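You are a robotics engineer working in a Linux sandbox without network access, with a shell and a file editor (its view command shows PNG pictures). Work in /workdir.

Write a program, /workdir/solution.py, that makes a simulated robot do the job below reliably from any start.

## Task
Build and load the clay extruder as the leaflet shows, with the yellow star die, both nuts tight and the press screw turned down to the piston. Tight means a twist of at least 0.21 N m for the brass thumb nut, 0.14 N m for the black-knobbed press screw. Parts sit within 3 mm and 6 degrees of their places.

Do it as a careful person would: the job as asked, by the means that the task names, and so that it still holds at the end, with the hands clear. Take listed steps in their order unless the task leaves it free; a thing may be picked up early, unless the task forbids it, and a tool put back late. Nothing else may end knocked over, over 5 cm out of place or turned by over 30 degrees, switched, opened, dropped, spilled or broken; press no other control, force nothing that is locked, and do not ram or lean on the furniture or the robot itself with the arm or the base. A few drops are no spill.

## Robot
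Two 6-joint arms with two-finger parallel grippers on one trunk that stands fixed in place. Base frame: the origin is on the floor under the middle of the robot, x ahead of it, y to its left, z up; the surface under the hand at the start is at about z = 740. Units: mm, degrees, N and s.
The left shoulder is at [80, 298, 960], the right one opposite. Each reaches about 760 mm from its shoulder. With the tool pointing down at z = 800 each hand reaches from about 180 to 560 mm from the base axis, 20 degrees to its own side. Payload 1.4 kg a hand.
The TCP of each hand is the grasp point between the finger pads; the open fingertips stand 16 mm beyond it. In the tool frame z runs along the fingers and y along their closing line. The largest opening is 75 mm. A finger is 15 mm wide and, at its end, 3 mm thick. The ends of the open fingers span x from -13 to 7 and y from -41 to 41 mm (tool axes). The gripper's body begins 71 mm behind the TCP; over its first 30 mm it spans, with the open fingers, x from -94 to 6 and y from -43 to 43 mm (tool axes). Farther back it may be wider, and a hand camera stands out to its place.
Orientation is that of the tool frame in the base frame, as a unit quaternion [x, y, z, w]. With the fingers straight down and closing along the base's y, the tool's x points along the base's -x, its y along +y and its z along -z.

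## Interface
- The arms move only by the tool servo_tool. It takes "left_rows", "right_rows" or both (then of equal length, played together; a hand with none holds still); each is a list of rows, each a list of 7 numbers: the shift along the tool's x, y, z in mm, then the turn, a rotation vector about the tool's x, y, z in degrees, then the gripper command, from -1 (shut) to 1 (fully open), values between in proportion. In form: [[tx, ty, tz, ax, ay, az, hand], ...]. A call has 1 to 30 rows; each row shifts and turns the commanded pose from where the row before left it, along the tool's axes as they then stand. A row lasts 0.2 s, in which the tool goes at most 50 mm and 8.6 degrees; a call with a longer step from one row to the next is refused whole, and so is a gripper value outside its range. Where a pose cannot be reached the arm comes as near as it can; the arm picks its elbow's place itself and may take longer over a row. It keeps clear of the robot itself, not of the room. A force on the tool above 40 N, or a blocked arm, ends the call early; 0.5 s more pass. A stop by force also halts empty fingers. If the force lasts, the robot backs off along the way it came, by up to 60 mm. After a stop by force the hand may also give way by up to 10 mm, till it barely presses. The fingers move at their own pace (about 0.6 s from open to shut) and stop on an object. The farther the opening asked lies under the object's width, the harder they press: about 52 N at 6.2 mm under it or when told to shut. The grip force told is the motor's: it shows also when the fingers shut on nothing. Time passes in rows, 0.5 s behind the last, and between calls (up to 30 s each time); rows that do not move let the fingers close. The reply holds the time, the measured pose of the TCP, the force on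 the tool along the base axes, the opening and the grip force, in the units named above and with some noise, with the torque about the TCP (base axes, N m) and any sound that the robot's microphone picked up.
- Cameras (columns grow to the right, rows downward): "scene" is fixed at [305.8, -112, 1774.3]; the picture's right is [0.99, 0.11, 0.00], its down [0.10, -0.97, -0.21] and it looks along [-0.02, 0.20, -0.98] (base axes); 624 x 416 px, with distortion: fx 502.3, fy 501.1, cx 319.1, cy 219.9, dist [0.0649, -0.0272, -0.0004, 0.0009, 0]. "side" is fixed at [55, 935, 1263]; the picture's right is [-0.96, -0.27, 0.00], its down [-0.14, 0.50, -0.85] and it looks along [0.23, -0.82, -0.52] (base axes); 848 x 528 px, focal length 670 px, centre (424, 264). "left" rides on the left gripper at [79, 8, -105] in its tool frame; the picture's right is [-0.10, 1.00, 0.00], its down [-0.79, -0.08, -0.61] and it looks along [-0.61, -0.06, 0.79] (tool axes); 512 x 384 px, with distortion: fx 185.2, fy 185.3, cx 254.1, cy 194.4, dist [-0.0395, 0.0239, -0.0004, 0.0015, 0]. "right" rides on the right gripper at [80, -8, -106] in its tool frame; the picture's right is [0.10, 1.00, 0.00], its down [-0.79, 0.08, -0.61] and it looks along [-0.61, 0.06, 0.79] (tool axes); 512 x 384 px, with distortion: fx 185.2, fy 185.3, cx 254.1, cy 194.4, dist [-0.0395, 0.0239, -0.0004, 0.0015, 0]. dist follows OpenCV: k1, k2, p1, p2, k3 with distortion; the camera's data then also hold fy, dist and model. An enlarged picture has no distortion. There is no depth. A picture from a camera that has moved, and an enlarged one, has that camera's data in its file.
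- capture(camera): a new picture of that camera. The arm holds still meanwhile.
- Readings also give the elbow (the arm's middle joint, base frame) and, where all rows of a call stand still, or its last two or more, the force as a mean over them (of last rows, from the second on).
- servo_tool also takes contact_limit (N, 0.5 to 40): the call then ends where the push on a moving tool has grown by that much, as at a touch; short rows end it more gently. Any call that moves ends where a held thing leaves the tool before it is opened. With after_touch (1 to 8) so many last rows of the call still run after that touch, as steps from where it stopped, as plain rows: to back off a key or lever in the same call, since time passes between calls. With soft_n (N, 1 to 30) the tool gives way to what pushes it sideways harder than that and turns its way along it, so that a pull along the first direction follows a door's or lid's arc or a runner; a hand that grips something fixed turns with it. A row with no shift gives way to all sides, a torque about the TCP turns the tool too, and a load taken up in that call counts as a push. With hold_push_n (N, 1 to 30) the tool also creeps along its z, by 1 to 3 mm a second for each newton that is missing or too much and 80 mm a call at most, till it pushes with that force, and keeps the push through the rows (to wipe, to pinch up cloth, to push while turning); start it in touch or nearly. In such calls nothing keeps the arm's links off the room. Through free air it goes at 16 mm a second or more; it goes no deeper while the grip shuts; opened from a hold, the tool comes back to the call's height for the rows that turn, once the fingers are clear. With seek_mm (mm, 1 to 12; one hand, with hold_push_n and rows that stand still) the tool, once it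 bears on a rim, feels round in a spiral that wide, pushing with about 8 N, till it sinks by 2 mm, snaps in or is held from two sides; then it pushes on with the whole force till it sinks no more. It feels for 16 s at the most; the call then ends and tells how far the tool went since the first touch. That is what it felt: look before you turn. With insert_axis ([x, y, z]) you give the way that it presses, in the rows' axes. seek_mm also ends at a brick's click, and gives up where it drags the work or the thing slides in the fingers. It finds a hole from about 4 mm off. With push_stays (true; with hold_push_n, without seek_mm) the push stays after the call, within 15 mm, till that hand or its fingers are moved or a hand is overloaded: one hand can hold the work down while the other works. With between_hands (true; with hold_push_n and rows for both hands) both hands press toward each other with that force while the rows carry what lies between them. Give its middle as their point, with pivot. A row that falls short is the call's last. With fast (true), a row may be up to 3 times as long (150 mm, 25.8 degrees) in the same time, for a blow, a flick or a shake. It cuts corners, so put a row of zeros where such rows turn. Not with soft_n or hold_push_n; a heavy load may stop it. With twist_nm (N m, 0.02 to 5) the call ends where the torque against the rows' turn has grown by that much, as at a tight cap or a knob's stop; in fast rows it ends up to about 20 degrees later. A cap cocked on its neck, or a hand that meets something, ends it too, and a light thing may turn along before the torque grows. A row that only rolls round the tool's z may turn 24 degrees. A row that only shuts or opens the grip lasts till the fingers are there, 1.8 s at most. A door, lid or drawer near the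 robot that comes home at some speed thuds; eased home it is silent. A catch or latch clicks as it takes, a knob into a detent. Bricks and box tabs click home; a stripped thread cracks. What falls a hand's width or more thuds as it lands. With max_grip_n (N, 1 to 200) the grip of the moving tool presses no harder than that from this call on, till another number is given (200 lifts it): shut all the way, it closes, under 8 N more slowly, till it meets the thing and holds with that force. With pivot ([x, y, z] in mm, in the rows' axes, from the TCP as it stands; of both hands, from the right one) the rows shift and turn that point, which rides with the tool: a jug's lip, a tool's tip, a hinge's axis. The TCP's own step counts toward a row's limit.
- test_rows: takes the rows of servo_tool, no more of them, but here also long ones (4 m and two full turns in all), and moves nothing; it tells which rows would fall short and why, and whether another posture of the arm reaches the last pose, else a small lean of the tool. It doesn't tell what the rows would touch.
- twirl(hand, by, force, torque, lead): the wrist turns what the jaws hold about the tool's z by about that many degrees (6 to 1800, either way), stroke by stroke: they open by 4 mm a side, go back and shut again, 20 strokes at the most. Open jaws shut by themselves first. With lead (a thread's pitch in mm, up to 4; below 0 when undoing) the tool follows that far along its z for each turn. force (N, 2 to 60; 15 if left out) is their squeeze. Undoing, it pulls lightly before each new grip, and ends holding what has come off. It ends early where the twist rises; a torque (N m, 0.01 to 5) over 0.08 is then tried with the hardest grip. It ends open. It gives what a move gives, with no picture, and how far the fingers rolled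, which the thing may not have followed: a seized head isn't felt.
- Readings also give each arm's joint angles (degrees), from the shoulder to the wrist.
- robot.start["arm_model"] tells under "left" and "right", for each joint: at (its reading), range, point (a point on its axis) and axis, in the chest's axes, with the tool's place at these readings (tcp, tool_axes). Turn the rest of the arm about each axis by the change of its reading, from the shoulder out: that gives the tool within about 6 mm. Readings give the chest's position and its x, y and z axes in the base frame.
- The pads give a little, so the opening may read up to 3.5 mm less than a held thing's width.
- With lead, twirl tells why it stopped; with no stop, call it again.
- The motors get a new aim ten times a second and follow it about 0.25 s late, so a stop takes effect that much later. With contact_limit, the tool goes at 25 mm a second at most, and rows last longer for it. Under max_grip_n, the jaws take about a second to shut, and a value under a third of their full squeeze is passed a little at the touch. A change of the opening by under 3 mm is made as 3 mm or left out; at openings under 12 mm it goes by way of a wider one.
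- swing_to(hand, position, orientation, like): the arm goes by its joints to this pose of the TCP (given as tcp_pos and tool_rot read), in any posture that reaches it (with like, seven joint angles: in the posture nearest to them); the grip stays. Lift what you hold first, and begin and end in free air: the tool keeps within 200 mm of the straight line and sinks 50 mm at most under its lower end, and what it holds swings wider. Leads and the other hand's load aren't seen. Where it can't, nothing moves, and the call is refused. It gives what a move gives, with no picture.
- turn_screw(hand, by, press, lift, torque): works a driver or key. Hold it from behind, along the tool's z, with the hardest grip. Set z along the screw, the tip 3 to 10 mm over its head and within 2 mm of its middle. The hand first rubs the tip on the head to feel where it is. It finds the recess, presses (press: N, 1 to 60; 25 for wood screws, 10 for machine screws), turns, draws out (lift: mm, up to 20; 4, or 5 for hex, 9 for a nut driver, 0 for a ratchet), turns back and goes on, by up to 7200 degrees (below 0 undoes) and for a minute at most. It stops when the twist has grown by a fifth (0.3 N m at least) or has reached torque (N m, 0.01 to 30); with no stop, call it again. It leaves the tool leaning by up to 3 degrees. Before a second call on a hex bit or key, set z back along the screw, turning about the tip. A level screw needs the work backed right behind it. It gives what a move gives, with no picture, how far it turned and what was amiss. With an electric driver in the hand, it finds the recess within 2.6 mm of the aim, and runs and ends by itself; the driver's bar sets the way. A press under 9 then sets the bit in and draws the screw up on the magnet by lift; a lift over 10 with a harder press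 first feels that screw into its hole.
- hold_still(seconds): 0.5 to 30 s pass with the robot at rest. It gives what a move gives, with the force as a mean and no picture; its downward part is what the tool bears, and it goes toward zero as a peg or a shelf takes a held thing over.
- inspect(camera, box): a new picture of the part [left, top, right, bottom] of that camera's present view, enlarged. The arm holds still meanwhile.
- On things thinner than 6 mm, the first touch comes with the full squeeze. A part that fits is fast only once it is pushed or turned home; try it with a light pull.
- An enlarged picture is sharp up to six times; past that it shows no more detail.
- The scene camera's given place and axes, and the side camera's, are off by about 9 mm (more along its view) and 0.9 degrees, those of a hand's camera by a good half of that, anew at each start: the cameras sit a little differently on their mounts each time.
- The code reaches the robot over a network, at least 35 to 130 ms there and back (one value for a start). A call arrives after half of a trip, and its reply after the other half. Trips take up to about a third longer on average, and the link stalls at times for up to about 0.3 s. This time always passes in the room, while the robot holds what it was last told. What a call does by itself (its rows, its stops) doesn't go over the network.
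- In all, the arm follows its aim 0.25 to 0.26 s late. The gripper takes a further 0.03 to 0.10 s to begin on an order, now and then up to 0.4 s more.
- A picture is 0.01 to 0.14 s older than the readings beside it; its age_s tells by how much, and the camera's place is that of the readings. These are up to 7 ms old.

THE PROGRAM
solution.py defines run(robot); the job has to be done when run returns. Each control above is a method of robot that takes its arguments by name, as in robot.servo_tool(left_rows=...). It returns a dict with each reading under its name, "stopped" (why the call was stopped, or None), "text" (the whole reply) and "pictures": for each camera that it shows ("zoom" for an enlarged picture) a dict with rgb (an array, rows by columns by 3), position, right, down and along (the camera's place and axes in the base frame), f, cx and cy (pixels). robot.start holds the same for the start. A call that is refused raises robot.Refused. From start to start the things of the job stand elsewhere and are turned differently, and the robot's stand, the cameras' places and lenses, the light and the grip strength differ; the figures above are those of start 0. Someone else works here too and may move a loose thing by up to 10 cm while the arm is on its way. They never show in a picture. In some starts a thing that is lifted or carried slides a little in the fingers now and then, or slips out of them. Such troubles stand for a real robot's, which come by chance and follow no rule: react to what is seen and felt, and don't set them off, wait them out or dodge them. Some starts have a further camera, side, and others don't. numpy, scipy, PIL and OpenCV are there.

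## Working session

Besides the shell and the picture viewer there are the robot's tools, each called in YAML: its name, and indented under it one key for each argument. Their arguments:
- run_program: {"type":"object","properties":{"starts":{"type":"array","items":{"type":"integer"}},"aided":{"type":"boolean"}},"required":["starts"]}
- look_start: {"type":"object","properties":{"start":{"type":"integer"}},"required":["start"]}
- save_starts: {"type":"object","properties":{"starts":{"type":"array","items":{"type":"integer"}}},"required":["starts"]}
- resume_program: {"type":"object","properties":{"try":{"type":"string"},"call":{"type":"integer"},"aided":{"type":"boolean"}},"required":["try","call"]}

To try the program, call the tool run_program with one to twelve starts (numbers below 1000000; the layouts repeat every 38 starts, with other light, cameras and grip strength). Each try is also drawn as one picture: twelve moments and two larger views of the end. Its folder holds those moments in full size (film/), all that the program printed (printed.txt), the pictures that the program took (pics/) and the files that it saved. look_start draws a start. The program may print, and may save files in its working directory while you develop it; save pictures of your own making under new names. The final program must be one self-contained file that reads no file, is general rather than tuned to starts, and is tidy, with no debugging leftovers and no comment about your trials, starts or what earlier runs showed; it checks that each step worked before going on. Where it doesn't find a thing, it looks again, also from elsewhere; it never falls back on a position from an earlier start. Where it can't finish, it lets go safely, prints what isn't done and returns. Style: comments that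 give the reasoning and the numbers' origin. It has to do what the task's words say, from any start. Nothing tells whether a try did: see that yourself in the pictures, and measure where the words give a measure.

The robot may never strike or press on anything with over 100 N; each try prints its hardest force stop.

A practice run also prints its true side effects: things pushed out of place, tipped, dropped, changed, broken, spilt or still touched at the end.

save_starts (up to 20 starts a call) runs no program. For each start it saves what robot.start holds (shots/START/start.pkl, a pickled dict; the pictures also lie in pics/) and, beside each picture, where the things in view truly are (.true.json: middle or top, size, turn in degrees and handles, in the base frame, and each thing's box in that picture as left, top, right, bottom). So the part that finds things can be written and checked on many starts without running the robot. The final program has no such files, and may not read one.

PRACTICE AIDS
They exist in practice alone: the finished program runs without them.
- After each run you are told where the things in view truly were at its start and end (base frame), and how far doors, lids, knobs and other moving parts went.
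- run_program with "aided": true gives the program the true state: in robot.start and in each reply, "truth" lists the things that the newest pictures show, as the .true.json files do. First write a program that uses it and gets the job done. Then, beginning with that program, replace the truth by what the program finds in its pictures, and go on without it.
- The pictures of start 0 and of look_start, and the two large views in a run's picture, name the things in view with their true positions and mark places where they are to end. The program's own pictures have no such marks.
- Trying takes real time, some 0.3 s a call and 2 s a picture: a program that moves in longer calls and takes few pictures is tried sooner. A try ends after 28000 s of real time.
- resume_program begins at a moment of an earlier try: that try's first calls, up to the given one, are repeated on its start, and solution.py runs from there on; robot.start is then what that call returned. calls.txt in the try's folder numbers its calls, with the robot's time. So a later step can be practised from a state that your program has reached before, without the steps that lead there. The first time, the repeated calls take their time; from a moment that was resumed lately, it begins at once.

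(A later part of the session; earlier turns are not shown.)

```bash
cd /workdir && cat src/50_parts.py src/60_plan.py src/70_scene.py
```

```text
# ------------------------------------------------------------------ the parts

class Kind:
    """A kind of part: its shape, which has its origin in the middle of its foot, and how to grip it.

    The fingers close along y, on the given width. Their tips reach down to one of
    the heights in tips, which leave the part's lower end free for what it goes into.
    The part looks the same in so many turns about its axis as alike says.
    """

    def __init__(self, name, shape, colour, weight, width, tips, alike=24, two_ended=False,
                 squeeze=200, offsets=(0,), side=90):
        self.name, self.shape, self.colour, self.weight = name, shape, colour, weight
        self.width, self.squeeze, self.round, self.two_ended = width, squeeze, alike == 24, two_ended
        self.turns = np.array([Rz(360 / alike * k) for k in range(alike)])
        self.head = (shape.solids[0].low + shape.solids[0].high) / 2    # the middle of its bulk
        grips, costs = [], []
        for tilt in np.arange(-120, 121, 7.5):
            # A tilt lets a corner of the fingertips dip lower.
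            corner = np.radians(min(abs(tilt), 45))
            dip = (FINGER_Z[-1] - PADS[2]) * np.cos(corner) + FINGER_FRONT * np.sin(corner)
            for rank, tip in enumerate(tips):
                for x in offsets:
                    grips.append(shift(x, 0, tip + dip) @ Ry(-tilt) @ DOWN @ shift(z=-PADS[2]))
                    costs.append(((tilt - 5) / 30) ** 2 + rank + abs(x) / 20)
        self.grips, self.grip_costs = np.array(grips), np.array(costs)
        self.rests = [np.eye(4), Ry(side)] if self.round or alike == 6 else [np.eye(4), Rx(side)]

    def lies(self, uneven):
        """Ways in which the part may lie, some 25 degrees apart."""
        most = 90 if self.two_ended else 180
        tipped = [Ry(t) for t in range(22, most + 12, 23)] if uneven and self.round else self.rests[1:]
        if len(self.turns) == 6:
            tipped += [Ry(t) for t in (55, 95, 180) if uneven]
        flat = [np.eye(4)] if self.two_ended else [np.eye(4), Rx(180)]
        yaws = [0] if self.round else range(0, 360 // len(self.turns), 22)
        return ([Rz(yaw) @ T for T in flat for yaw in yaws]
                + [Rz(yaw) @ T for T in tipped for yaw in range(0, 360, 24 if 40 < lean(T) < 140 else 45)])

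    def squared(self, place):
        """The same place, but right way up if both ends are alike, and if it is
        a tipped round part, turned about its axis till its y is level."""
        if self.two_ended and lean(place) > 90:
            place = self.flipped(place)
        if self.round and 8 < lean(place) < 172:
            return place @ Rz(np.degrees(np.arctan2(-place[2, 1], -place[2, 0])))
        return place

    def flipped(self, place):
        return place @ shift(z=self.shape.high[2]) @ Rx(180)


# Colours as ranges of tint, wide enough for strong light. Shiny steel mirrors anything.
GREY, ANY = ((-.15, -.15), (.15, .15)), ((-9, -9), (9, 9))
YELLOW, BRASS = ((-.12, -9), (.15, -.04)), ((-.1, -9), (.45, .03))
RED, TERRACOTTA = ((.15, -.2), (9, .15)), ((.1, -.5), (.7, -.05))

TILE = Kind("white tile", tile_shape(), GREY, 1, 50, (4.5,), alike=4, two_ended=True)
HOLDER = Kind("die holder", holder_shape(), GREY, 2.3, 58, (2.2,), alike=2, offsets=range(-44, 21, 4))
DIE = Kind("yellow star die", puck_shape(23, 13, 1, 1), YELLOW, .4, 46, (6.2,), two_ended=True)
BARREL = Kind("barrel", barrel_shape(), ANY, 1.5, 55, (35, 44))
SLUG = Kind("clay slug", puck_shape(19, 40, 2.4, 2.7), TERRACOTTA, 1, 38, (24,), two_ended=True, squeeze=15)
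PISTON = Kind("piston", puck_shape(19.3, 24, 1.3, 1.4), GREY, .4, 38.6, (13.5,), two_ended=True)
SPACER = Kind("spacer", spacer_shape(), ANY, .9, 15.6, (48, 57), two_ended=True)
YOKE = Kind("yoke", yoke_shape(), RED, 4, 36, (2,), alike=2, offsets=(0, -20, 20))
NUT = Kind("thumb nut", nut_shape(), BRASS, .7, 29, (5,))
SCREW = Kind("press screw", screw_shape(), GREY, .8, 43, (57,), alike=6, side=75)

# The leaflet's steps. The heights follow from the parts' sizes: where a part's foot
# meets what it goes into or onto, where it is let go, and where it ends.
# Some go into a part that has play of its own, which is then measured, too.
Step = namedtuple("Step", "kind spot entry release seat into", defaults=[None])
STEPS = (Step(TILE, shift(), 12, 10, 10),
         Step(HOLDER, Rz(90), ROD_TOP, 42, 42),
         Step(DIE, shift(), 54, 50, 50, HOLDER),
         Step(BARREL, shift(), 63, 54, 54, DIE),
         Step(SLUG, shift(), 114, 92.5, 63, BARREL),
         Step(PISTON, shift(), 114, 103, 103, BARREL),
         *(Step(SPACER, shift(y=y), ROD_TOP, 54, 54) for y in RODS),
         Step(YOKE, Rz(90), ROD_TOP, 128, 128),
         *(Step(NUT, shift(y=y), ROD_TOP, 146.5, 138) for y in RODS),
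         Step(SCREW, shift(), 143, 141, 127, YOKE))


class Part(Thing):
    def __init__(self, kind, place):
        super().__init__(kind.shape, place)
        self.kind = kind



def rested(shape, place, stand):
    """The place, raised or lowered till the shape just touches the table, the board or the stand's plate."""
    skin, floor = apply(place, shape.skin), TABLE
    for box, at in ((BOARD, np.eye(4)), (STAND.solids[0], stand.place)):
        flat = apply(inv(at), skin)[:, :2]
        inside = np.minimum(flat - box.low[:2], box.high[:2] - flat).min(1)
        # A step counts in full from 2.5 mm inside, since a part may lean against its side.
        floor = floor + (box.high[2] - box.low[2]) * np.clip(inside / 2.5, 0, 1)
    return shift(z=(floor - skin[:, 2]).max()) @ place


def uneven(kind, spot, stand):
    """Whether a part there may lie across an edge of the board or of the stand's plate."""
    ring = Shape(Box(1, 1, 0, 1)).circle(1, 0).skin[::2] * 1.2 * kind.shape.reach + (*spot[:2], 0)
    dot = Shape(Box(1, 1, 0, 1)).circle(.1, 0)
    return np.ptp([rested(dot, shift(*p), stand)[2, 3] for p in ring]) > 1


def locate(sight, kind, spot, lies, stand, slack=4, tries=200):
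    """Fits a part that is seen toward the spot, lying in one of the given ways."""
    shape, eye, to_camera = kind.shape, sight.camera[:3, 3], inv(sight.camera)
    sway = 7 if uneven(kind, spot, stand) else .7

    def lay(axes, point, through):
        place = axes
        for height in through[2], None, None:
            at = apply(place, point)
            height = at[2] if height is None else height
            aim = eye + (through - eye) * (eye[2] - height) / (eye[2] - through[2])
            place = rested(shape, shift(*aim - at) @ place, stand)
        return place

    def doubt(place, along, tilt, yaw):
        yaw = .1 if kind.round and not 8 < lean(place) < 172 else yaw
        level = inv(place) @ shift(*apply(place, kind.head))
        return carried(spread(along, along, tilt / 4, tilt, tilt, yaw), level) + spread(.05, .05)

    ranked = []
    for axes in lies:
        level = lean(axes) % 180 < 1
        place = lay(axes, kind.head + level * axes[2, :3] * (shape.solids[0].high - kind.head)[2], spot)
        cov = doubt(place, slack, sway if level else 7, 9)
        cov[2, 2] += (not level and kind is SPACER) * 25 ** 2   # a lying tube's spot may be either end
        ranked.append(sight.search(shape, to_camera @ place, cov, tries=tries))
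    fits = []
    for _, place in sorted(ranked, key=lambda pair: -pair[0])[:3]:
        place = sight.camera @ place
        level = min(lean(place), 180 - lean(place)) < 3
        place = lay(place, kind.head, apply(place, kind.head))
        found = sight.find(shape, place, doubt(place, 2, sway if level else 7, 5))
        fits.append(found._replace(pose=kind.squared(found.pose)))
    return max(fits, key=lambda found: found.score)

# ------------------------------------------------------------------- planning

HOVER = 45      # the hand waits this far above a grip, which leaves the fingertips above any part


def gap(arm, q, things, width=None, held=None, enough=30):
    """The room round the arm, and the thing in its hand (tool's frame), at these readings."""
    frames = arm.model.shoulder @ links(q + arm.model.zero)
    balls = arm_balls(frames, arm.width if width is None else width)
    if held:
        skin = apply(frames[6] @ held.place, held.shape.skin)
        balls = np.vstack([balls, np.c_[skin, np.zeros(len(skin))]])
    return clearance(balls, things, enough)


def strain(q):
    """A cost for postures near the joints' ends, with a stretched elbow or a bent wrist."""
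    cost = (np.maximum(15 - room(q), 0) / 6) ** 2 + (q[..., 4] / 45) ** 2 + (q[..., 5] / 120) ** 2
    return np.where(room(q) > 4, cost + (np.minimum(q[..., 2] + 30, 0) / 20) ** 2, np.inf)


class Site:
    """All ways in which one arm can hold a part at a place and lift it straight up by rise.

    Costs start as those of the posture alone; the slow test for room is added
    only for the grips that come into question.
    """

    def __init__(self, arm, kind, place, rise, things, free=False, play=None):
        self.arm, self.kind, self.place, self.rise, self.things = arm, kind, place, rise, things
        self.width = kind.width + (play or (3 if free else 7))
        self.tools = (place @ kind.turns)[None] @ kind.grips[:, None]
        self.low, self.high = (arm.rough_joints(shift(z=z) @ self.tools) for z in (0, rise))
        self.costs = (strain(self.low) + strain(self.high)) / 2
        if not free:   # on the table, the hand's back or its camera would strike it beyond 50 degrees
            self.costs[self.tools[..., 2, 2] > -np.cos(np.radians(60))] = np.inf
        self.tested = np.zeros(self.costs.shape, bool)

    def test(self, grip, k):
        low, high, width = self.low[grip, k], self.high[grip, k], self.width
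        least = 10
        if gap(self.arm, low, [GROUND], width) < 1:
            least = 0
        for share in np.linspace(0, 1, 2 + int(self.rise / 35)):
            if least > 1:
                q = self.arm.rough_joints(shift(z=share * self.rise) @ self.tools[grip, k])
                least = min(least, gap(self.arm, q, self.things, width, enough=10))
        self.costs[grip, k] += ((10 - least) / 4) ** 2 if least > 1 else np.inf
        self.tested[grip, k] = True


Leg = namedtuple("Leg", "cost arm grip start end")


def best_leg(start, end, limit=np.inf):
    """The cheapest grip that serves at both sites, or None if none costs less than the limit."""
    while True:
        totals = start.kind.grip_costs + start.costs.min(1) + end.costs.min(1)
        grip = totals.argmin()
        if totals[grip] >= limit:
            return None
        ends = [(site, site.costs[grip].argmin()) for site in (start, end)]
        untested = [(site, k) for site, k in ends if not site.tested[grip, k]]
        if not untested:
            return Leg(totals[grip], start.arm, grip, *(site.tools[grip, k] for site, k in ends))
        untested[0][0].test(grip, untested[0][1])


def best_stroke(site, grips, steps):
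    """The grip and first heading with which the arm most easily turns a part by steps of 15 degrees."""
    runs = (np.arange(24)[:, None] - np.arange(steps + 1)) % 24
    while True:
        totals = site.kind.grip_costs[grips, None] + 2 * site.costs[grips][:, runs].mean(-1)
        row, first = np.unravel_index(totals.argmin(), totals.shape)
        if totals[row, first] == np.inf:
            return None
        untested = [k for k in runs[first] if not site.tested[grips[row], k]]
        if not untested:
            return totals[row, first], grips[row], 15 * first
        site.test(grips[row], untested[0])


def free_path(arm, goal, things, held=None, margin=20):
    """Waypoints to the goal that keep the margin, or near the ends what room the ends have."""
    ends = np.array([arm.q, goal])
    gaps = np.array([gap(arm, q, things, held=held) for q in ends])

    def clear(a, b):
        line = np.linspace(a, b, int(abs(b - a).max() / 1.5) + 2)
        for q in line[np.random.default_rng(0).permutation(len(line))]:
            needed = min(margin, (gaps - 2 + .7 * abs(q - ends).max(1)).min())
            if gap(arm, q, things, held=held, enough=margin) < needed:
                return False
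        return True

    if clear(*ends):
        return [goal]
    # Leaning the upper arm back and raising the forearm takes the hand up and in.
    lifts = [size * np.array(way) for size in (0, 4, 8, 13, 20, 30, 45)
             for way in ((0, -1, 0, 1, 0, 0), (0, -1, 1, 0, 0, 0), (0, -.3, -.7, 1, 0, 0), (0, -1, 0, 0, 0, 0))][3:]
    vias = [[q + lift for lift in lifts if room(q + lift) > 1 and clear(q, q + lift)] for q in ends]
    pairs = [(a, b) for a in vias[0] for b in vias[1]]
    for a, b in sorted(pairs, key=lambda pair: norm(pair - ends).sum()):
        if clear(a, b):
            return [a, b, goal]
    raise Setback("no free way was found")


# ------------------------------------------------------------ the scene camera

def top_view(view, camera, height, low, high, step):
    """The picture redrawn on a level plane; rows run along x and columns along y."""
    x, y = np.meshgrid(np.arange(low[0], high[0], step), np.arange(low[1], high[1], step), indexing="ij")
    pixels = view.project(apply(inv(camera), np.stack([x, y, 0 * x + height], -1)))
    return view.sample(view.rgb, pixels), view.shows(pixels)


def find_bench(robot):
    """The scene camera's pose and the robot's base frame, both in the stand's frame."""
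    view = zoom(robot, "scene")
    given = camera_place(robot.start["pictures"]["scene"])
    height = 740 - TABLE    # the task gives the table's height
    image, _ = top_view(view, given, height, (100, -700), (900, 700), 4)
    hue, saturation, _ = cv2.split(cv2.cvtColor(image, cv2.COLOR_RGB2HSV))
    wood = ((hue > 6) & (hue < 23) & (saturation > 45)).astype(np.uint8)
    wood = cv2.morphologyEx(wood, cv2.MORPH_OPEN, np.ones((7, 7)))
    outlines = cv2.findContours(wood, cv2.RETR_EXTERNAL, cv2.CHAIN_APPROX_SIMPLE)[0]
    if not outlines:
        raise Setback("the board is not in view")
    corners = cv2.boxPoints(cv2.minAreaRect(max(outlines, key=cv2.contourArea)))[:, ::-1] * 4 + (100, -700)
    across = min(corners[1] - corners[0], corners[2] - corners[1], key=norm)
    fits = []
    for flip in (0, 180):
        stand = shift(*corners.mean(0), height) @ Rz(np.degrees(np.arctan2(*across[::-1])) + flip) @ shift(45)
        sight = Sight([view], inv(stand) @ given, spread(9, .9), [])    # the task's figures
        fits.append((sight.find(BENCH, np.eye(4), spread(8, 12, 5, .1, .1, 1), wide=True), stand))
    found, stand = max(fits, key=lambda pair: pair[0].score)
    if found.score < .35:
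        raise Setback("the stand is not in view")
    base = inv(found.pose) @ inv(stand)
    level = shift(*base[:2, 3], -height) @ Rz(heading(base))
    middle = apply(inv(base), (0, 0, 0))
    return base @ given, shift(*-apply(level, middle)[:2]) @ level



def tint(rgb):
    """A colour without its brightness: the logarithms of red and of blue over green."""
    logs = np.log(rgb + 8.)
    return logs[..., ::2] - logs[..., 1:2]


class Survey:
    """The bench as the scene camera shows it in enlarged tiles, joined into one top view."""

    LOW, HIGH, STEP, LEVEL = np.array([-240, -580]), np.array([320, 580]), 1.5, 8
    WOOD = (.19, -.27)      # the board's tint in white light

    def __init__(self, views, camera):
        self.views, self.camera = views, camera
        drawn = [top_view(v, camera, self.LEVEL, self.LOW, self.HIGH, self.STEP) for v in views]
        whole, self.shown = drawn[0]
        self.image = whole.astype(np.float32)
        for tile, shown in drawn[1:]:       # each tile has its own exposure
            if shown.any():
                self.image[shown] = tile[shown] * np.median((whole[shown, 1] + 1.) / (tile[shown, 1] + 1.))
        cells = np.indices(self.shown.shape).transpose(1, 2, 0)
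        self.points = np.dstack([self.LOW + self.STEP * cells, np.full(self.shown.shape, self.LEVEL)])
        self.board = ((self.points > BOARD.low) & (self.points < BOARD.high))[..., :2].all(-1)
        self.tints = tint(self.image) - np.median(tint(self.image[self.board & self.shown]), 0) + self.WOOD
        self.spots = self.find_spots()

    def find_spots(self):
        """Places that are ringed by an outline of a part's size."""
        tone = np.sqrt(cv2.GaussianBlur(self.image, (0, 0), .7) + 10)
        gx, gy = (cv2.Sobel(tone, cv2.CV_32F, *d) / 4 for d in ((1, 0), (0, 1)))
        share = self.shown / ((gx * gx + gy * gy).sum(2) + .6)
        even, odd = (gx * gx - gy * gy).sum(2) * share, 2 * (gx * gy).sum(2) * share
        v, u = np.mgrid[-26:27, -26:27]
        angle, ringed = 2 * np.arctan2(v, u), 0
        for radius in (8, 14, 19, 25):
            ring = np.exp(-.5 * ((np.hypot(u, v) * self.STEP - radius) / 3) ** 2)
            ring /= ring.sum()
            ringed = np.maximum(ringed, cv2.filter2D(even, -1, ring * np.cos(angle))
                                + cv2.filter2D(odd, -1, ring * np.sin(angle)))
        peaks = (ringed == cv2.dilate(ringed, np.ones((15, 15)))) & (ringed > .24)
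        return list(self.points[peaks][np.argsort(-ringed[peaks])])

    def claim(self, thing, lowest=TABLE):
        """Drops the spots that a known thing accounts for."""
        eye = self.camera[:3, 3]
        heights = np.arange(lowest, apply(thing.place, thing.shape.corners)[:, 2].max() + 3, 3)[:, None]
        self.spots = [spot for spot in self.spots if thing.distance(
            eye + (spot - eye) * (eye[2] - heights) / (eye[2] - spot[2])).min() > 5]

    def sight(self, spot, hiders=()):
        seen = apply(inv(self.camera), spot)
        view = min(self.views[1:], key=lambda v: (abs(v.project(seen) - v.size / 2) - v.size / 2).max() / v.f)
        return Sight([view], self.camera, spread(.1, .02), hiders)

    def has_colour(self, kind, spot):
        a = np.arange(24) * np.pi / 12
        cells = (spot[:2] + .4 * kind.width * np.c_[np.cos(a), np.sin(a)] - self.LOW) / self.STEP
        tints = self.tints[tuple(np.clip(cells.round().astype(int), 0, np.array(self.shown.shape) - 1).T)]
        return ((tints > kind.colour[0]) & (tints < kind.colour[1])).all(1).mean() > .2

    def find_part(self, kind, stand, hiders):
        """Most parts stand upright; the slower search for tipped ones runs only when in doubt."""
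        spots = [spot for spot in self.spots if self.has_colour(kind, spot)]
        upright = [T for T in kind.lies(False) if lean(T) < 1]
        fits = [(locate(self.sight(s, hiders), kind, s, upright, stand), s) for s in spots]
        fits.sort(key=lambda pair: -pair[0].score)
        if fits and fits[0][0].score > .55 and not uneven(kind, fits[0][1], stand):
            return fits[0][0]
        spots = [fits[0][1]] if fits and fits[0][0].score > .55 else spots[:8]
        fits = [locate(self.sight(s, hiders), kind, s, kind.lies(uneven(kind, s, stand)), stand) for s in spots]
        return max(fits, key=lambda found: found.score, default=None)

    def blobs(self, mask, least):
        """The points of each patch of the mask beside the board that is at least so wide."""
        size = np.ones((int(least / self.STEP),) * 2)
        mask = cv2.morphologyEx((mask & self.shown & ~self.board).astype(np.uint8), cv2.MORPH_CLOSE, np.ones((3, 3)))
        filled = cv2.drawContours(mask, cv2.findContours(mask, cv2.RETR_EXTERNAL, 1)[0], -1, 1, -1)
        count, labels = cv2.connectedComponents(cv2.morphologyEx(filled, cv2.MORPH_OPEN, size))
        return [self.points[labels == k] for k in range(1, count)]

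    def find_clutter(self):
        """The leaflet, and a box round each heap of coloured cloth."""
        grey = abs(self.tints).max(2) < .2
        table = np.median(self.image[grey & self.shown & ~self.board & (self.points[..., 0] < BOARD.high[0]), 1])
        clutter = []
        for points in self.blobs(~grey & (self.tints[..., 1] < -.3), 60):
            low, high = points.min(0), points.max(0)
            clutter.append(Thing(Shape(Box(*(high - low)[:2] / 2 + 8, TABLE, 120, *(low + high)[:2] / 2))))
        sheets = self.blobs(grey & (self.image[..., 1] > 1.3 * table), 62)
        if sheets:
            points = max(sheets, key=len)
            foot = points[points[:, 0] < points[:, 0].min() + 80]
            guess = shift(foot[:, 0].min() + 20, foot[:, 1].mean(), TABLE) @ LEAFLET_LEAN
            sight = Sight(self.views[:1], self.camera, spread(.1, .02), [])
            cov = carried(spread(15, 20, .5, .1, .5, 6), inv(LEAFLET_LEAN))
            clutter.append(Thing(LEAFLET, sight.find(LEAFLET, guess, cov, wide=True).pose))
        return clutter
```

```bash
cd /workdir && cat src/80_job.py; cat dev/t_common.py dev/t_aided.py dev/t_exp3.py
```

```text
# -------------------------------------------------------------------- the job

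class Job:
    def __init__(self, robot):
        self.robot = robot
        self.arms = [Arm(robot, name) for name in SHOULDERS]
        self.fixtures = [Thing(PLATFORM), Thing(Shape(Box(400, 900, 700, 905, x=600)))]
        self.loose, self.built = [], []

    def things(self, but=None):
        return [t for t in (*self.fixtures, *self.loose, *self.built) if t is not but]

    def travel(self, arm, goal, margin=20):
        path = free_path(arm, goal, [GROUND, *self.things()], arm.held, margin)
        if len(path) == 1:
            arm.go(goal, pace=28 if arm.held else 42)
        else:
            arm.follow(path, pace=28 if arm.held else 42)

    def park(self, arm):
        """Swings the arm out to its side, clear of the other arm and of the scene camera's view."""
        goal = np.array([85 if arm.name == "left" else -85, -5, 12, -14, 0, 0])
        if abs(goal - arm.q).max() > 5:
            self.travel(arm, goal)

    def only(self, arm):
        for other in self.arms:
            if other is not arm:
                self.park(other)

    def find_bench(self):
        for arm in sorted(self.arms, key=lambda arm: -abs(arm.tool[1, 3])):
            self.park(arm)
        self.scene_camera, self.base = find_bench(self.robot)
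        self.fixtures = [Thing(Shape(BLOCK)), Thing(PLATFORM, self.base)]
        self.stand = Thing(STAND)
        self.built = [self.stand]
        for arm in self.arms:
            arm.model.given_shoulder = self.base @ SHOULDERS[arm.name]
            arm.model.update()

    def calibrate(self, arm):
        """Looks at the stand from postures that tell most about the arm's errors."""
        self.only(arm)
        random = np.random.default_rng(1)
        toward = -inv(arm.model.shoulder)[:2, 3]
        bearing = np.degrees(np.arctan2(*-toward[::-1]))
        stand = Shape(Box(48, 85, 0, ROD_TOP)).corners
        postures = []
        for q in random.uniform((bearing - 35, -10, -35, -50, -30, -80), (bearing + 35, 70, 55, 15, 30, 80), (2500, 6)):
            q[3] -= q[1] + q[2]
            seen = apply(inv(arm.model.frames(q, 0)[6] @ arm.model.mount), stand)
            # The hand camera sees 54 degrees to the sides and 46 up; the fingers fill its lower part.
            if (room(q) > 10 and (abs(seen[:, 0]) < seen[:, 2]).all() and norm(seen.mean(0)) < 520
                    and (abs(seen[:, 1] + .25 * seen[:, 2]) < .6 * seen[:, 2]).all()):
                postures.append((q, gap(arm, q, [GROUND, *self.things()], enough=80), arm.model.camera(q, 0)[1]))
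        for attempt in range(14):
            known = len(arm.model.records)
            if known >= 8:
                return
            margin = 35 if known else 75    # before the first picture the hand may be 40 mm off

            def worth(posture):
                q, room_left, slopes = posture
                gain = np.linalg.slogdet(arm.model.REST + slopes @ arm.model.cov @ slopes.T)[1]
                return gain - abs(q - arm.q).max() / 50 - 100 * (room_left < margin)

            q = postures.pop(int(np.argmax([worth(p) for p in postures])))[0]
            self.travel(arm, q, margin=30 if known else 60)
            sight = arm.look(self.loose, None, Shape(Box(75, 110, 0, ROD_TOP + 20)).corners)
            found = sight.find_camera(wide=known < 4)
            if found.score > .4 and found.count > 30:
                gained = np.linalg.inv(found.cov) - np.linalg.inv(sight.doubt)
                arm.model.learn(arm.q, arm.trail, found.pose, gained)
        raise Setback(f"the {arm.name} camera does not find the stand")

    def route(self, part, step):
        """The first leg of the cheapest way to the seat: straight there, or to a free spot first."""
        kind, things = part.kind, self.things(part)
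        starts = [Site(arm, kind, part.place, HOVER, things) for arm in self.arms]
        seat = self.stand.place @ step.spot @ shift(z=step.release)
        rise = max(ROD_TOP + 14 - step.release, 25)
        ends = [Site(arm, kind, seat, rise, things, free=True) for arm in self.arms]
        best, least = None, 40
        for start, end in zip(starts, ends):
            if leg := best_leg(start, end, least):
                best, least = (leg, None), leg.cost
        for place in self.free_spots(kind, things) if least > 12 else ():
            stops = [Site(arm, kind, place, HOVER, things) for arm in self.arms]
            for start, stop in zip(starts, stops):
                for again, end in zip(stops, ends):
                    first = best_leg(start, stop, least - 9)
                    if first and (second := best_leg(again, end, least - 8 - first.cost)):
                        best, least = (first, place), first.cost + second.cost + 8
        if best is None:
            raise Setback(f"no grip takes the {kind.name} to its place")
        return best

    def free_spots(self, kind, things):
        """Places on the board, well clear of all else, where a part could be laid down."""
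        for x in (-160, -120, -80, 0, 60):
            for y in range(-260, 261, 40):
                for rest in kind.rests[:1]:
                    for yaw in (0,) if kind.round and lean(rest) < 1 else range(0, 360 // min(len(kind.turns), 2), 45):
                        place = shift(x, y) @ Rz(yaw) @ rest
                        skin = apply(place, kind.shape.skin)
                        if (BOARD.distance(skin * (1, 1, 0) - (0, 0, 6)).max() < -5
                                and clearance(np.c_[skin, 0 * skin[:, 0]], things) > 18):
                            yield place

    def slide(self, arm, T, stride=25):
        """Takes the tool straight to T, in strides that each correct the one before."""
        start = arm.tool
        n = int(np.ceil(norm((T - start)[:3, 3]) / stride))
        for k in range(1, n + 1):
            arm.go(arm.joints(shift(z=(start[2, 3] - T[2, 3]) * (1 - k / n)) @ T), pace=12)

    def look_at(self, arm, thing, margin=12):
        return arm.look(self.things(), thing.surround(margin))

    def measure(self, arm, part):
        """Measures a loose part with the hand's camera."""
        sight = self.look_at(arm, part, 20)
        doubt = carried(spread(6, 6, 1, .5, .5, 6), inv(pose(part.place[:3, :3])))
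        found = sight.find(part.shape, part.place, doubt, part, wide=True)
        if found.score < .25:
            raise Setback(f"the {part.kind.name} is not where it was")
        part.place = part.kind.squared(found.pose)

    def pick(self, part, leg):
        arm, kind = leg.arm, part.kind
        self.only(arm)
        arm.opening = min(75, kind.width + 24)
        self.travel(arm, arm.joints(shift(z=HOVER) @ leg.start))
        self.measure(arm, part)
        grips = part.place @ kind.turns @ kind.grips[leg.grip]
        tool = grips[norm((grips - leg.start)[:, :3, :3].reshape(-1, 9)).argmin()]
        q, things = arm.joints(tool), self.things(part)
        arm.opening = max((min(75, kind.width + extra) for extra in (18, 14, 10, 7)),
                          key=lambda w: min(gap(arm, q, things, w), (w - kind.width) / 2))
        self.slide(arm, shift(z=HOVER - 15) @ tool)
        arm.settle(shift(z=HOVER - 15) @ tool, (2.5, 2, 5))
        self.slide(arm, shift(z=1) @ tool, 15)
        arm.settle(tool, (2.5, 2, 1.3))
        before = arm.tool
        arm.grip(0, max_grip_n=kind.squeeze)
        if abs(arm.width - kind.width + 1) > 4:
            arm.grip(75)
            raise Setback(f"the fingers missed the {kind.name}")
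        self.loose.remove(part)
        arm.held = part
        part.place = inv(before) @ part.place
        part.place[1, 3] -= apply(part.place, apply(kind.grips[leg.grip], (0, 0, 10)) * (0, 0, 1))[1]
        arm.gripped = part.place
        self.slide(arm, shift(z=HOVER) @ tool, HOVER)

    def check_hand(self, arm):
        """Measures how the part sits in the fingers, since it may have slid or dropped."""
        part, tool = arm.held, arm.tool
        if abs(arm.width - part.kind.width + 1) > 4:
            arm.held = None
            raise Setback(f"the {part.kind.name} slipped out of the fingers")
        seen = Thing(part.shape, tool @ part.place)
        sight = arm.look([*self.things(), seen], seen.surround(8))
        sight.doubt = spread(.1, .03)
        # A round part may roll a little between the pads as they close, but it keeps its height.
        doubt = carried(spread(.4, 1, .4, .7, 1.5, .8), inv(arm.gripped) @ shift(z=10))
        along = np.cross(inv(arm.gripped)[:3, 1], (0, 0, 1))
        doubt[:3, :3] += np.outer(along, along) * (1.5 if part.kind.round else .5) ** 2
        found = sight.find(part.shape, tool @ arm.gripped, doubt, seen, wide=True)
        part.place = inv(tool) @ found.pose

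    def find_seat(self, arm, step):
        """Where the held part has to go, measured from where the hand is now."""
        held = Thing(arm.held.shape, arm.tool @ arm.held.place)
        near = Thing(Shape(Box(35, 75, step.entry - 10, step.entry)), self.stand.place)
        sight = arm.look([*self.things(), held], None, near.surround(0))
        found = sight.find(STAND, self.stand.place, spread(1, 1, .2, .05, .05, .5), self.stand)
        if found.score < .4:
            raise Setback("the stand is not where it was")
        for part in self.built[1:]:
            part.place = found.pose @ inv(self.stand.place) @ part.place
        self.stand.place = found.pose
        seat = found.pose @ step.spot
        sight.doubt = carried(found.cov, inv(sight.camera) @ found.pose)
        for part in self.built[1:]:
            if part.kind is step.into:
                part.place = sight.find(part.shape, part.place, spread(.7, .7, .15, .1, .1, .4), part).pose
                seat[:3, 3] += seat[:3, :2] @ (inv(seat) @ part.place)[:2, 3]
        return seat

    def aim(self, arm, planned, place):
        """The tool pose near the planned one that brings the held part to the place."""
        part = arm.held
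        would = inv(place) @ planned @ part.place
        alike = 360 / len(part.kind.turns)
        yaw = heading(would) if part.kind.round else round(heading(would) / alike) * alike
        return place @ Rz(yaw) @ inv(part.place)

    def set_down(self, leg, place):
        arm, part = leg.arm, leg.arm.held
        self.travel(arm, arm.joints(shift(z=HOVER) @ leg.end))
        self.check_hand(arm)
        tool = self.aim(arm, leg.end, place)
        self.slide(arm, shift(z=4) @ tool)
        arm.follow([arm.joints(shift(z=-2) @ tool)], pace=4)
        self.let_go(arm)
        part.place = place
        self.loose.append(part)
        self.slide(arm, shift(z=HOVER) @ tool)

    def let_go(self, arm):
        """Opens only as far as there is room: between the rods, fingers would wedge and lift the stand."""
        part, arm.held = arm.held, None
        part.place = arm.tool @ part.place
        arm.relax()
        widths = [min(75, part.kind.width + extra) for extra in (12, 9, 6, 4.5, 3)]
        arm.grip(next((w for w in widths if gap(arm, arm.q, self.things(), w) > 2), widths[-1]))

    def feel_in(self, arm, planned, mouth, depth, reach=2.5):
        """Slides the held part to and fro over the mouth, pressing lightly, till it sinks in.

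        The sweeps run along the arm's reach, each a little further to one side.
        """
        part, axes = arm.held, arm.axes_at(mouth)

        def foot():
            return (inv(axes) @ arm.tool @ part.place)[:3, 3]

        def press(spot, drag, rows):
            tool = self.aim(arm, planned, pose(mouth[:3, :3], apply(axes, spot)))
            arm.bear(tool, axes[:3, :3] @ (drag, 0, -2.5), part.place[:3, 3], rows)
            say('  press', np.array(spot), drag, 'foot', foot(), 'turn', untwist(tool @ inv(arm.tool))[3:], np.array(arm.reply['ft_force']))
            return foot()[2] < -.62 * depth

        if foot()[2] < -.62 * depth or press((0, 0, -1), 0, 5):
            return
        drag, way = .6, -np.sign(foot()[0])
        for sweep, side in enumerate(np.array((0, 1, 1, -1, -1, 2, 2, -2, -2, 0)) * reach / 3):
            end = reach * min(1 + sweep / 4, 1.6)
            for push in range(3):
                if press((way * end, side, -1), way * drag, 5 if push == 0 else 3):
                    return
                if way * foot()[0] > .6 * end:
                    break
                drag = min(drag + .5, 3)
            drag, way = .7 * drag + .2, -way
        raise Setback(f"the {part.kind.name} does not go in")

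    def insert(self, leg, step):
        arm, part = leg.arm, leg.arm.held
        top = max(ROD_TOP + 14, step.release + 25)
        seat = self.stand.place @ step.spot

        def at(z):
            return self.aim(arm, leg.end, seat @ shift(z=z))

        def height():
            return (inv(seat) @ arm.tool @ part.place)[2, 3]

        def lower(z, force=0):
            for _ in range(12):
                before = height()
                to = max(z, before - 16)
                arm.bear(at(to), (0, 0, -force * (to == z)), part.place[:3, 3], int(abs(before - to) / 4) + 2)
                say('  lower', to, (inv(seat) @ arm.tool @ part.place)[:3, 3], np.array(arm.reply['ft_force']))
                if height() > to + (6 if to > z else 2):
                    self.feel_in(arm, leg.end, seat @ shift(z=height()), 2, 1.5)
                elif to == z:
                    return
            raise Setback(f"the {part.kind.name} jams")

        extra = next((dz for dz in (14, 7) if strain(arm.rough_joints(at(top + dz))) < 8), 0)
        self.travel(arm, arm.joints(at(top + extra)))
        self.check_hand(arm)
        seat = self.find_seat(arm, step)
        if top > step.entry + 20:
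            arm.settle(at(top), (2.5, 1.5, 5), part.place)
            self.slide(arm, at(step.entry + 12))
            self.check_hand(arm)
            seat = self.find_seat(arm, step)
        arm.settle(at(step.entry + 6), (2.5, .7, 4), part.place)
        self.feel_in(arm, leg.end, seat @ shift(z=step.entry), min(step.entry - step.release, 4))
        if step.entry > ROD_NECK > step.release:
            self.feel_in(arm, leg.end, seat @ shift(z=ROD_NECK), 4, 1.5)
        lower(step.release, 1.5 * (step.seat == step.release))
        if part.kind in (NUT, SCREW):
            return self.thread(arm, step, seat, leg)
        tool = arm.tool
        self.let_go(arm)
        self.built.append(part)
        part.place = shift(z=step.seat - (inv(seat) @ part.place)[2, 3]) @ part.place
        self.slide(arm, shift(z=25) @ tool)
        found = self.look_at(arm, part).find(part.shape, part.place, spread(1, 1, 1.5, 1, 1, 1), part, wide=True)
        say('placed', part.kind.name, arm.width, found.score, untwist(inv(self.stand.place) @ found.pose))
        self.slide(arm, shift(z=max(25, top - step.release - 10)) @ tool, 35)

    def thread(self, arm, step, seat, leg):
        part, kind = arm.held, step.kind
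        place = arm.tool @ part.place
        place = shift(*place[:3, 3])
        site = Site(arm, kind, place @ shift(z=-5), 0, self.things(), free=True, play=12)
        self.let_go(arm)
        self.built.append(part)
        part.place = place
        cost, grip, first = best_stroke(site, np.arange(len(kind.grips)), 8)
        say('STROKES', cost, untwist(kind.grips[grip] @ DOWN), first)
        headings = first - np.arange(17) * 7.5
        arm.opening = kind.width + 14

        def tools():
            return [shift(*part.place[:3, 3]) @ Rz(a) @ kind.grips[grip] for a in headings]

        def tell(tag, step):
            T = arm.tool @ inv(kind.grips[grip])
            w = arm.twist_on(T[:3, 3] + (0, 0, 10), step)
            say('   ', tag, T[:3, 3] - part.place[:3, 3], round(heading(T), 1), 'w', arm.width, arm.reply['grasp_force'], 'F', np.array(arm.reply['ft_force']), 'T', np.array(arm.reply['ft_torque']), 'trail', arm.trail, 'est', w)
            return w[5]

        self.slide(arm, shift(z=20) @ arm.tool)
        arm.go(arm.joints(shift(z=20) @ tools()[0]), pace=14)
        stalled = 0
        for stroke in range(40):
            sight = self.look_at(arm, part)
            found = sight.find(part.shape, part.place, spread(1.5, 1.5, 1.5, .3, .3, .1), part, wide=True)
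            yoke = next(p for p in self.built[1:] if p.kind is YOKE)
            part.place = shift(*found.pose[:3, 3])
            say('STROKE', stroke, 'seen', found.score, untwist(inv(seat) @ found.pose)[:3])
            if stalled: break
            if stroke == 0: arm.settle(tools()[0], (2, 2, 2.5), tries=2)
            arm.grip(0, max_grip_n=30)
            qs = [arm.joints(T) for T in tools()]
            try:
                arm.follow(qs[1:], pace=14, push=1.5 * (stroke < 3), twist_nm=.15)
                t = tell('end  ', 3 * (qs[-1] - qs[-2]))
            except Setback as e:
                say(e); tell('stop', np.zeros(6)); stalled = part.place[2, 3] < step.seat + 1.5
            arm.grip(kind.width + 14)
            arm.follow([q for q in qs[::-1] if q[5] > arm.q[5] + 2] or qs[:1], pace=14)
        checkpoint(self, 'threaded')
        arm.follow(qs[1:5], pace=14)
        arm.settle(tools()[4], (2, 2, 2.5), tries=2)
        arm.grip(0, max_grip_n=200)
        for k in range(1, 45):
            q = arm.joints(part.place @ Rz(headings[4] - 1.5 * k) @ kind.grips[grip])
            dq = q - arm.joints(part.place @ Rz(headings[4] - 1.5 * k + 10) @ kind.grips[grip])
            arm.send([arm.lead(q, dq)])
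            if tell('tight', dq) > 2.5: break
        arm.relax()
        arm.grip(kind.width + 14)
        self.slide(arm, shift(z=40) @ arm.tool)
# ======================================================= dev helpers
import pickle, time, os, sys, json, traceback
cv2.setNumThreads(1)
np.set_printoptions(precision=2, suppress=True, linewidth=200)
class Counted:
    def __init__(s, robot, n=0): s.r = robot; s.start = robot.start; s.n = n; s.t = 0; s.last = robot.start; s.Refused = robot.Refused; s.truth = robot.start.get('truth')
    def __getattr__(s, k):
        f = getattr(s.r, k)
        def g(**a):
            out = f(**a); s.n += 1; s.t = out.get('time_s', s.t); s.last = out; s.truth = out.get('truth', s.truth)
            if 'sound' in out['text'].lower() or 'hear' in out['text'].lower(): say('SOUND', [l for l in out['text'].split('\n') if 'sound' in l.lower() or 'hear' in l.lower()])
            return out
        return g
ROB = [None]; T0 = time.time()
LOG = open('log.txt', 'w') if os.path.basename(os.getcwd())[:1].isdigit() else sys.stdout
def say(*a):
    r = ROB[0]
    print(f'[{r.n} {r.t:.0f}s {time.time() - T0:.0f}r]' if r else '', *[round(float(x), 2) if isinstance(x, float) else x for x in a], file=LOG, flush=True)
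NFIT = [0]
_find = Sight.find
def overlay(sight, shape, T, but, text, guess=None):
    ims = []
    for v in sight.views:
        im = v.rgb[..., ::-1].copy()
        for X, col in ((guess, (255, 0, 255)), (T, (0, 255, 0))):
            if X is None: continue
            C = inv(sight.camera) @ X
            for u in v.project(apply(C, sight.visible(shape, C, but)[::1 if X is T else 3, :3])):
                if abs(u).max() < 5000: cv2.circle(im, tuple(np.round(u * 8).astype(int)), 7, col, -1, cv2.LINE_AA, 3)
        ims.append(im)
    im = np.hstack(ims[-2:]); cv2.putText(im, text, (4, 18), 0, .6, (0, 255, 255), 2)
    return im
SAVEFITS = [True]
def find_dbg(self, shape, guess, cov, but=None, wide=False):
    f = _find(self, shape, guess, cov, but, wide)
    if ROB[0] and SAVEFITS[0]:
        os.makedirs('fits', exist_ok=True); NFIT[0] += 1
        name = 'bench' if shape is BENCH else 'stand' if shape is STAND else next((k.name.split()[-1] for k in globals().values() if isinstance(k, Kind) and k.shape is shape), 'other')
        cv2.imwrite(f'fits/{ROB[0].n:04d}_{NFIT[0]}_{name}.jpg', overlay(self, shape, f.pose, but, f'{ROB[0].n} {name} {f.score:.2f} n{f.count}', guess))
        if name not in ('bench',): pickle.dump(dict(n=ROB[0].n, nv=len(self.views), camera=self.camera, doubt=self.doubt, guess=guess, cov=cov, hid=[(h.shape.solids and [(type(s).__name__, vars(s)) for s in h.shape.solids], h.place) for h in self.hiders if h is not but], fit=tuple(f), name=name, views=[(cv2.imencode('.png', v.rgb)[1], v.f, v.centre) for v in self.views[-1:]]), open(f'fits/{ROB[0].n:04d}_{NFIT[0]}_{name}.pkl', 'wb'))
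    return f
Sight.find = find_dbg
_learn = Calibration.learn
def learn_dbg(self, q, trail, camera, information):
    if ROB[0]: say('  cam miss', untwist(inv(self.camera(q, trail)[0] @ inv(self.mount)) @ camera @ inv(self.mount)))
    _learn(self, q, trail, camera, information)
Calibration.learn = learn_dbg
class Pk(pickle.Pickler):
    def persistent_id(s, o):
        if isinstance(o, Counted): return 'robot'
        if isinstance(o, (Kind, Shape, Thing)):
            for k, v in globals().items():
                if v is o: return k
                if isinstance(v, (Kind, Thing)) and v.shape is o: return k + '.shape'
        if isinstance(o, type) and globals().get(o.__name__) is o: return o.__name__
class Upk(pickle.Unpickler):
    def persistent_load(s, k): return ROB[0] if k == 'robot' else eval(k)
def checkpoint(job, tag):
    with open(f'ck_{ROB[0].n}.pkl', 'wb') as f: Pk(f).dump((job, ROB[0].n, ROB[0].start))
    say('CHECKPOINT', tag)
def restore(robot):
    """resume: dev/resume.txt names the checkpoint file"""
    ROB[0] = Counted(robot)
    if robot.start.get('time_s', 1) == 0: return None
    job, n, start = Upk(open(open('/workdir/dev/resume.txt').read().strip(), 'rb')).load()
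    ROB[0].n = n; ROB[0].start = start
    return job
NAMES = {'tile': TILE, 'holder': HOLDER, 'star': DIE, 'barrel': BARREL, 'slug': SLUG, 'piston': PISTON, 'spacer': SPACER, 'yoke': YOKE, 'nut': NUT, 'screw': SCREW}
def record_survey(job):
    robot = job.robot
    robot.capture(camera='scene'); truth = list({(t['name'], tuple(t['centre'])): t for t in (robot.truth or []) + robot.start.get('truth', [])}.values()); views = [zoom(robot, 'scene')]
    for y in (-400, -200, 0, 200, 400):
        for x in (-120, 100):
            views.append(zoom(robot, 'scene', apply(inv(job.scene_camera), Shape(Box(120, 110, -12, 40, x, y)).corners), 1))
    pickle.dump(dict(views=[(cv2.imencode('.png', v.rgb)[1], v.f, v.centre) for v in views], camera=job.scene_camera, base=job.base, truth=truth), open('survey.pkl', 'wb'))
    return truth
def aided_parts(job, truth):
    S = np.mean([t['centre'] for t in truth if 'spacer' in t['name']], 0) - (55, 195, 37); job.S = S
    for t in truth:
        c = np.array(t['centre']) - S; kind = next((k for n, k in NAMES.items() if n in t['name']), None)
        if kind: job.loose.append(Part(kind, shift(*c) @ Rz(t['yaw']) @ Ry(t['tilt']) @ shift(z=-t['size'][2] / 2)))
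        elif 'die' in t['name']: job.fixtures.append(Thing(DIE.shape, shift(*c[:2])))
        elif 'leaflet' in t['name']: job.fixtures.append(Thing(LEAFLET, shift(*c[:2], -12) @ Rz(t['yaw'] + 90) @ shift(-20) @ shift(-75) @ LEAFLET_LEAN)); say(t)
def tell(job, name):
    for t in job.robot.truth or []:
        if name in t['name']: say('TRUTH', t['name'], np.array(t['centre']) - job.S, t['yaw'], t.get('tilt'))
_ch = Job.check_hand
def ch(self, arm):
    b = arm.held.place.copy(); _ch(self, arm); say('  hand', arm.width, untwist(arm.held.place @ inv(b)), 'foot', (arm.held.place - b)[:3, 3])
Job.check_hand = ch
_me = Job.measure
def me(self, arm, part):
    b = part.place.copy(); _me(self, arm, part); say('  measure', part.kind.name, (part.place - b)[:3, 3], lean(part.place))
Job.measure = me
_fs = Job.find_seat
def fs(self, arm, step):
    seat = _fs(self, arm, step); say('  seat', untwist(self.stand.place), 'off', (inv(self.stand.place @ step.spot) @ seat)[:2, 3]); return seat
Job.find_seat = fs
_pk = Job.pick
def pk(self, part, leg):
    arm = leg.arm; _pk(self, part, leg)
    if WEIGH:
        T = arm.tool; tr = []
        for dz in (25, 0):
            arm.follow([arm.joints(shift(z=dz) @ T)], 12); tr.append(-arm.trail - arm.lag.mean(0))
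        b = arm.bend(arm.q, (0, 0, 1), part.middle); w = (1, 1, 1, .3, 0, 0)
        say('WEIGHT', part.kind.name, (b * w) @ np.mean(tr, 0) / ((b * w) @ b))
Job.pick = pk; WEIGH = False
def run(robot):
    job = restore(robot); robot = ROB[0]
    if job is None:
        job = Job(robot); job.find_bench(); aided_parts(job, record_survey(job))
        for arm in job.arms[::-1]: job.calibrate(arm)
        checkpoint(job, 'cal')
    try:
      for step in STEPS[len(job.built) - 1:]:
        while True:
            part = [p for p in job.loose if p.kind is step.kind][0]; t = time.process_time()
            leg, place = job.route(part, step)
            say('ROUTE', step.kind.name, leg.arm.name, leg.cost, untwist(step.kind.grips[leg.grip] @ DOWN), None if place is None else untwist(place), time.process_time() - t)
            job.pick(part, leg)
            if place is None: job.insert(leg, step); break
            job.set_down(leg, place)
        tell(job, step.kind.name.split()[-1]); checkpoint(job, step.kind.name)
        if step.kind is NUT: break
    except Exception: say(traceback.format_exc())
```

```bash
cd /workdir && cat dev/sv.py dev/tsv.py dev/off.py dev/ed.py dev/t_exp6.py dev/refine.py; ls runs | tail -40; ls shots | head -50
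```

```text
exec(open('/workdir/dev/off.py').read())
import glob
def mkview(t): 
    png,f,c=t; return View(dict(rgb=cv2.imdecode(png,1),f=f,cx=c[0]+.5,cy=c[1]+.5))
SURV={int(f.split('start')[1].split('/')[0]):f for f in sorted(glob.glob('/workdir/runs/0*/survey.pkl'))}
def survey_data(s):
    d=pickle.load(open(SURV[s],'rb')); d['views']=[mkview(v) for v in d['views']]
    S=np.mean([t['centre'] for t in d['truth'] if 'spacer' in t['name']],0)-(55,195,37)
    d['S']=S; d['parts']=[(k,np.array(t['centre'])-S,t) for t in d['truth'] for n,k in NAMES.items() if n in t['name']]
    return d
def close_data(s):
    out=[]
    for c in pickle.load(open(SURV[s].replace('survey','close'),'rb')):
        out.append((c['name'],c['middle'],Sight([mkview(c['views'][0])],c['camera'],c['doubt'],[Thing(finger_shape(round(c['width'])),c['tool'])])))
    return out
exec(open('/workdir/dev/sv.py').read())
ims=[]; res={}
for s in map(int,sys.argv[1:]) if sys.argv[1:] else sorted(SURV):
    d=survey_data(s); t=time.process_time(); S=Survey(d['views'],d['camera']); stand=Thing(STAND)
    cl=S.find_clutter(); n0=len(S.spots)
    for c in cl: S.claim(c)
    S.claim(stand,20); n1=len(S.spots); out=[]; found=[]
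    for k in (HOLDER,YOKE,BARREL,TILE,DIE,SLUG,NUT,NUT,SPACER,SPACER,PISTON,SCREW):
        f=S.find_part(k,stand,[stand,Thing(Shape(BLOCK))])
        if f is None: out.append(k.name+' NONE'); continue
        p=Part(k,f.pose); S.claim(p); found.append(p)
        kk,c,tr=min([x for x in d['parts'] if x[0] is k],key=lambda x:norm(x[1]-p.middle))
        e=p.middle-c; tl=lean(p.place); dt=min(abs(tl-tr['tilt']),abs(180-tl-tr['tilt']) if k.two_ended or tr['tilt']>60 else 999)
        res.setdefault(k.name,[]).append(f.score)
        if norm(e)>4 or dt>5 or f.score<.45: out.append(f"{k.name} {f.score:.2f} e{e.round()} tilt {tl:.0f}/{tr['tilt']}")
    print(s,n0,n1,len(S.spots),f'{time.process_time()-t:.1f}s',len(cl),' | '.join(out),flush=True)
    pickle.dump([(p.kind.name,p.place) for p in found],open(f'/tmp/found{s}.pkl','wb'))
    im=np.clip(S.image[...,::-1],0,255).astype(np.uint8).copy(); eye=d['camera'][:3,3]
    def px(P): P=eye+(P-eye)*((eye[2]-8)/(eye[2]-P[:,2]))[:,None]; return ((P[:,:2]-S.LOW)/S.STEP)[:,::-1].round().astype(int)
    for p in found+cl:
        for u in px(apply(p.place,p.shape.skin if len(p.shape.skin) else p.shape.corners)): cv2.circle(im,tuple(u),0 if p in found else 2,(0,255,0),-1)
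    for u in px(np.array(S.spots).reshape(-1,3)): cv2.circle(im,tuple(u),4,(255,0,255),-1)
    cv2.imwrite(f'/tmp/sv{s}.png',im)
print({k:(round(min(v),2),round(float(np.median(v)),2)) for k,v in res.items()})
import sys;sys.path.insert(0,'/workdir/dev');sys.path.insert(0,'/workdir')
exec(open('/workdir/dev/ext.py').read());exec(open('/workdir/dev/t_common.py').read());exec(open('/workdir/dev/t_aided.py').read())
from mont import mont
def load(f): return Upk(open(f,'rb')).load()[0]
def sub(f,a,b,n=1):
    s=open(f).read(); assert a in s,(f,a); open(f,'w').write(s.replace(a,b,n))
def between(f,a,b,new):
    s=open(f).read(); i=s.index(a); j=s.index(b,i) if b else len(s); open(f,'w').write(s[:i]+new+s[j:])
def run(robot):
    restore(robot); robot = ROB[0]; SAVEFITS[0] = False
    job = Job(robot); job.find_bench(); truth = record_survey(job)
    if not any('leaflet' in t['name'] for t in truth): job.fixtures.append(Thing(LEAFLET, shift(175, -20, -12) @ LEAFLET_LEAN))
    aided_parts(job, truth); shots = []; done = set()
    for arm in job.arms[::-1]:
        job.calibrate(arm)
        for p in sorted(job.loose, key=lambda p: abs(p.middle[1])):
            if id(p) in done or (arm.name == 'right' and p.middle[1] + job.S[1] > 0): continue
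            if p.kind is SPACER and p.middle[1] < 200: continue
            site = Site(arm, DIE, shift(*p.middle[:2], 2 * p.middle[2] - 10), HOVER, [job.stand, *job.fixtures[1:2], *[t for t in job.fixtures if t.shape is LEAFLET]])
            leg = best_leg(site, site)
            if leg is None: say('no look', p.kind.name, arm.name); continue
            try: job.travel(arm, arm.joints(shift(z=HOVER) @ leg.start))
            except Setback as e: say(e, p.kind.name); continue
            s = job.look_at(arm, p, 20); v = s.views[0]; done.add(id(p))
            shots.append(dict(name=p.kind.name, middle=p.middle, views=[(cv2.imencode('.png', v.rgb)[1], v.f, v.centre)], camera=s.camera, doubt=s.doubt, tool=arm.tool, width=arm.width))
            pickle.dump(shots, open('close.pkl', 'wb'))
        checkpoint(job, arm.name)
exec(open('/workdir/dev/off.py').read())
import glob
from scipy.optimize import minimize
def mk(n,d):
    o=object.__new__(globals()[n]); o.__dict__.update(d); return o
def sights(name,pat='runs/0*'):
    out=[]
    for f in sorted(glob.glob(f'/workdir/{pat}/fits/*_{name}.pkl')):
        d=pickle.load(open(f,'rb'))
        if 'hid' not in d: continue
        png,ff,c=d['views'][-1]
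        v=View(dict(rgb=cv2.imdecode(png,1),f=ff,cx=c[0]+.5,cy=c[1]+.5))
        hid=[Thing(Shape(*[mk(*s) for s in so]),p) for so,p in d['hid']]
        P=d['fit'][0]
        hid=[h for h in hid if not (norm(h.place[:3,3]-P[:3,3])<6 and abs(h.shape.reach-30)<1e-9)]
        kind='hand' if d['doubt'][0,0]==.1**2 else 'table' if P[2,3]<5 else 'seat'
        out.append(dict(f=f,sight=Sight([v],d['camera'],d['doubt'],hid),P=P,kind=kind,score=d['fit'][2],guess=d['guess']))
    return out
def refit(s,shape):
    S=s['sight']; P=s['P'].copy()
    if s['kind']=='table':
        P=shift(*P[:2,3],0 if P[2,3]>-6 else -12)@Rz(heading(P)); C=inv(S.camera)@P
        cov=spread(3,3,.02,.01,.01,3)+carried(spread(.3,.06),inv(C))
    else: C=inv(S.camera)@P; cov=spread(3,1)
    f=S.fit(shape,C,cov,s.get('last',inv(S.camera)@s['P']),widths=(2,1.5,1.2,1.2))
    return f
def refine(name,build,x0,step=.4,kinds=('table','hand'),most=16,minscore=.3,iters=120):
    ss=[s for s in sights(name) if s['kind'] in kinds and s['score']>minscore and (s['kind']!='table' or lean(s['P'])<3)]
    ss=ss[::max(1,len(ss)//most)]
    def obj(x):
        sh=build(*x); return -np.mean([refit(s,sh).score for s in ss])
    x0=np.array(x0,float)
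    for r in range(2):
        for s in ss: s['last']=refit(s,build(*x0)).pose
        res=minimize(obj,x0,method='Nelder-Mead',options=dict(initial_simplex=np.vstack([x0,x0+np.eye(len(x0))*step]),maxfev=iters//2,xatol=.03,fatol=1e-3))
        print(name,len(ss),x0,'->',res.x,round(-res.fun,3)); x0=res.x; step=-step/2
    sh=build(*x0); ims=[]
    for s in ss:
        f=refit(s,sh); s['new']=s['sight'].camera@f.pose
        if s['kind']=='hand': print('   ray shift vs guess',round((f.pose[:3,3]-(inv(s['sight'].camera)@s['guess'])[:3,3])@(f.pose[:3,3]/norm(f.pose[:3,3])),2),end=';')
        ims.append(overlay(s['sight'],sh,s['new'],None,f"{f.score:.2f}"))
    print()
    return x0,ims,ss
008_start4
009_start0
009_start5
010_start5
011_start5
012_start0
012_start2
013_start0
013_start2
014_start0
014_start2
015_start0
015_start2
016_start0
017_start0
017_start2
017_start4
017_start5
018_start0
018_start2
018_start5
019_start0
019_start2
019_start5
020_start2
021_start2
022_start2
023_start2
024_start1
024_start10
024_start11
024_start13
024_start14
024_start15
024_start16
024_start18
024_start19
024_start3
024_start6
024_start7
0
1
10
11
12
13
14
15
16
17
18
19
2
3
4
5
6
7
8
9
```

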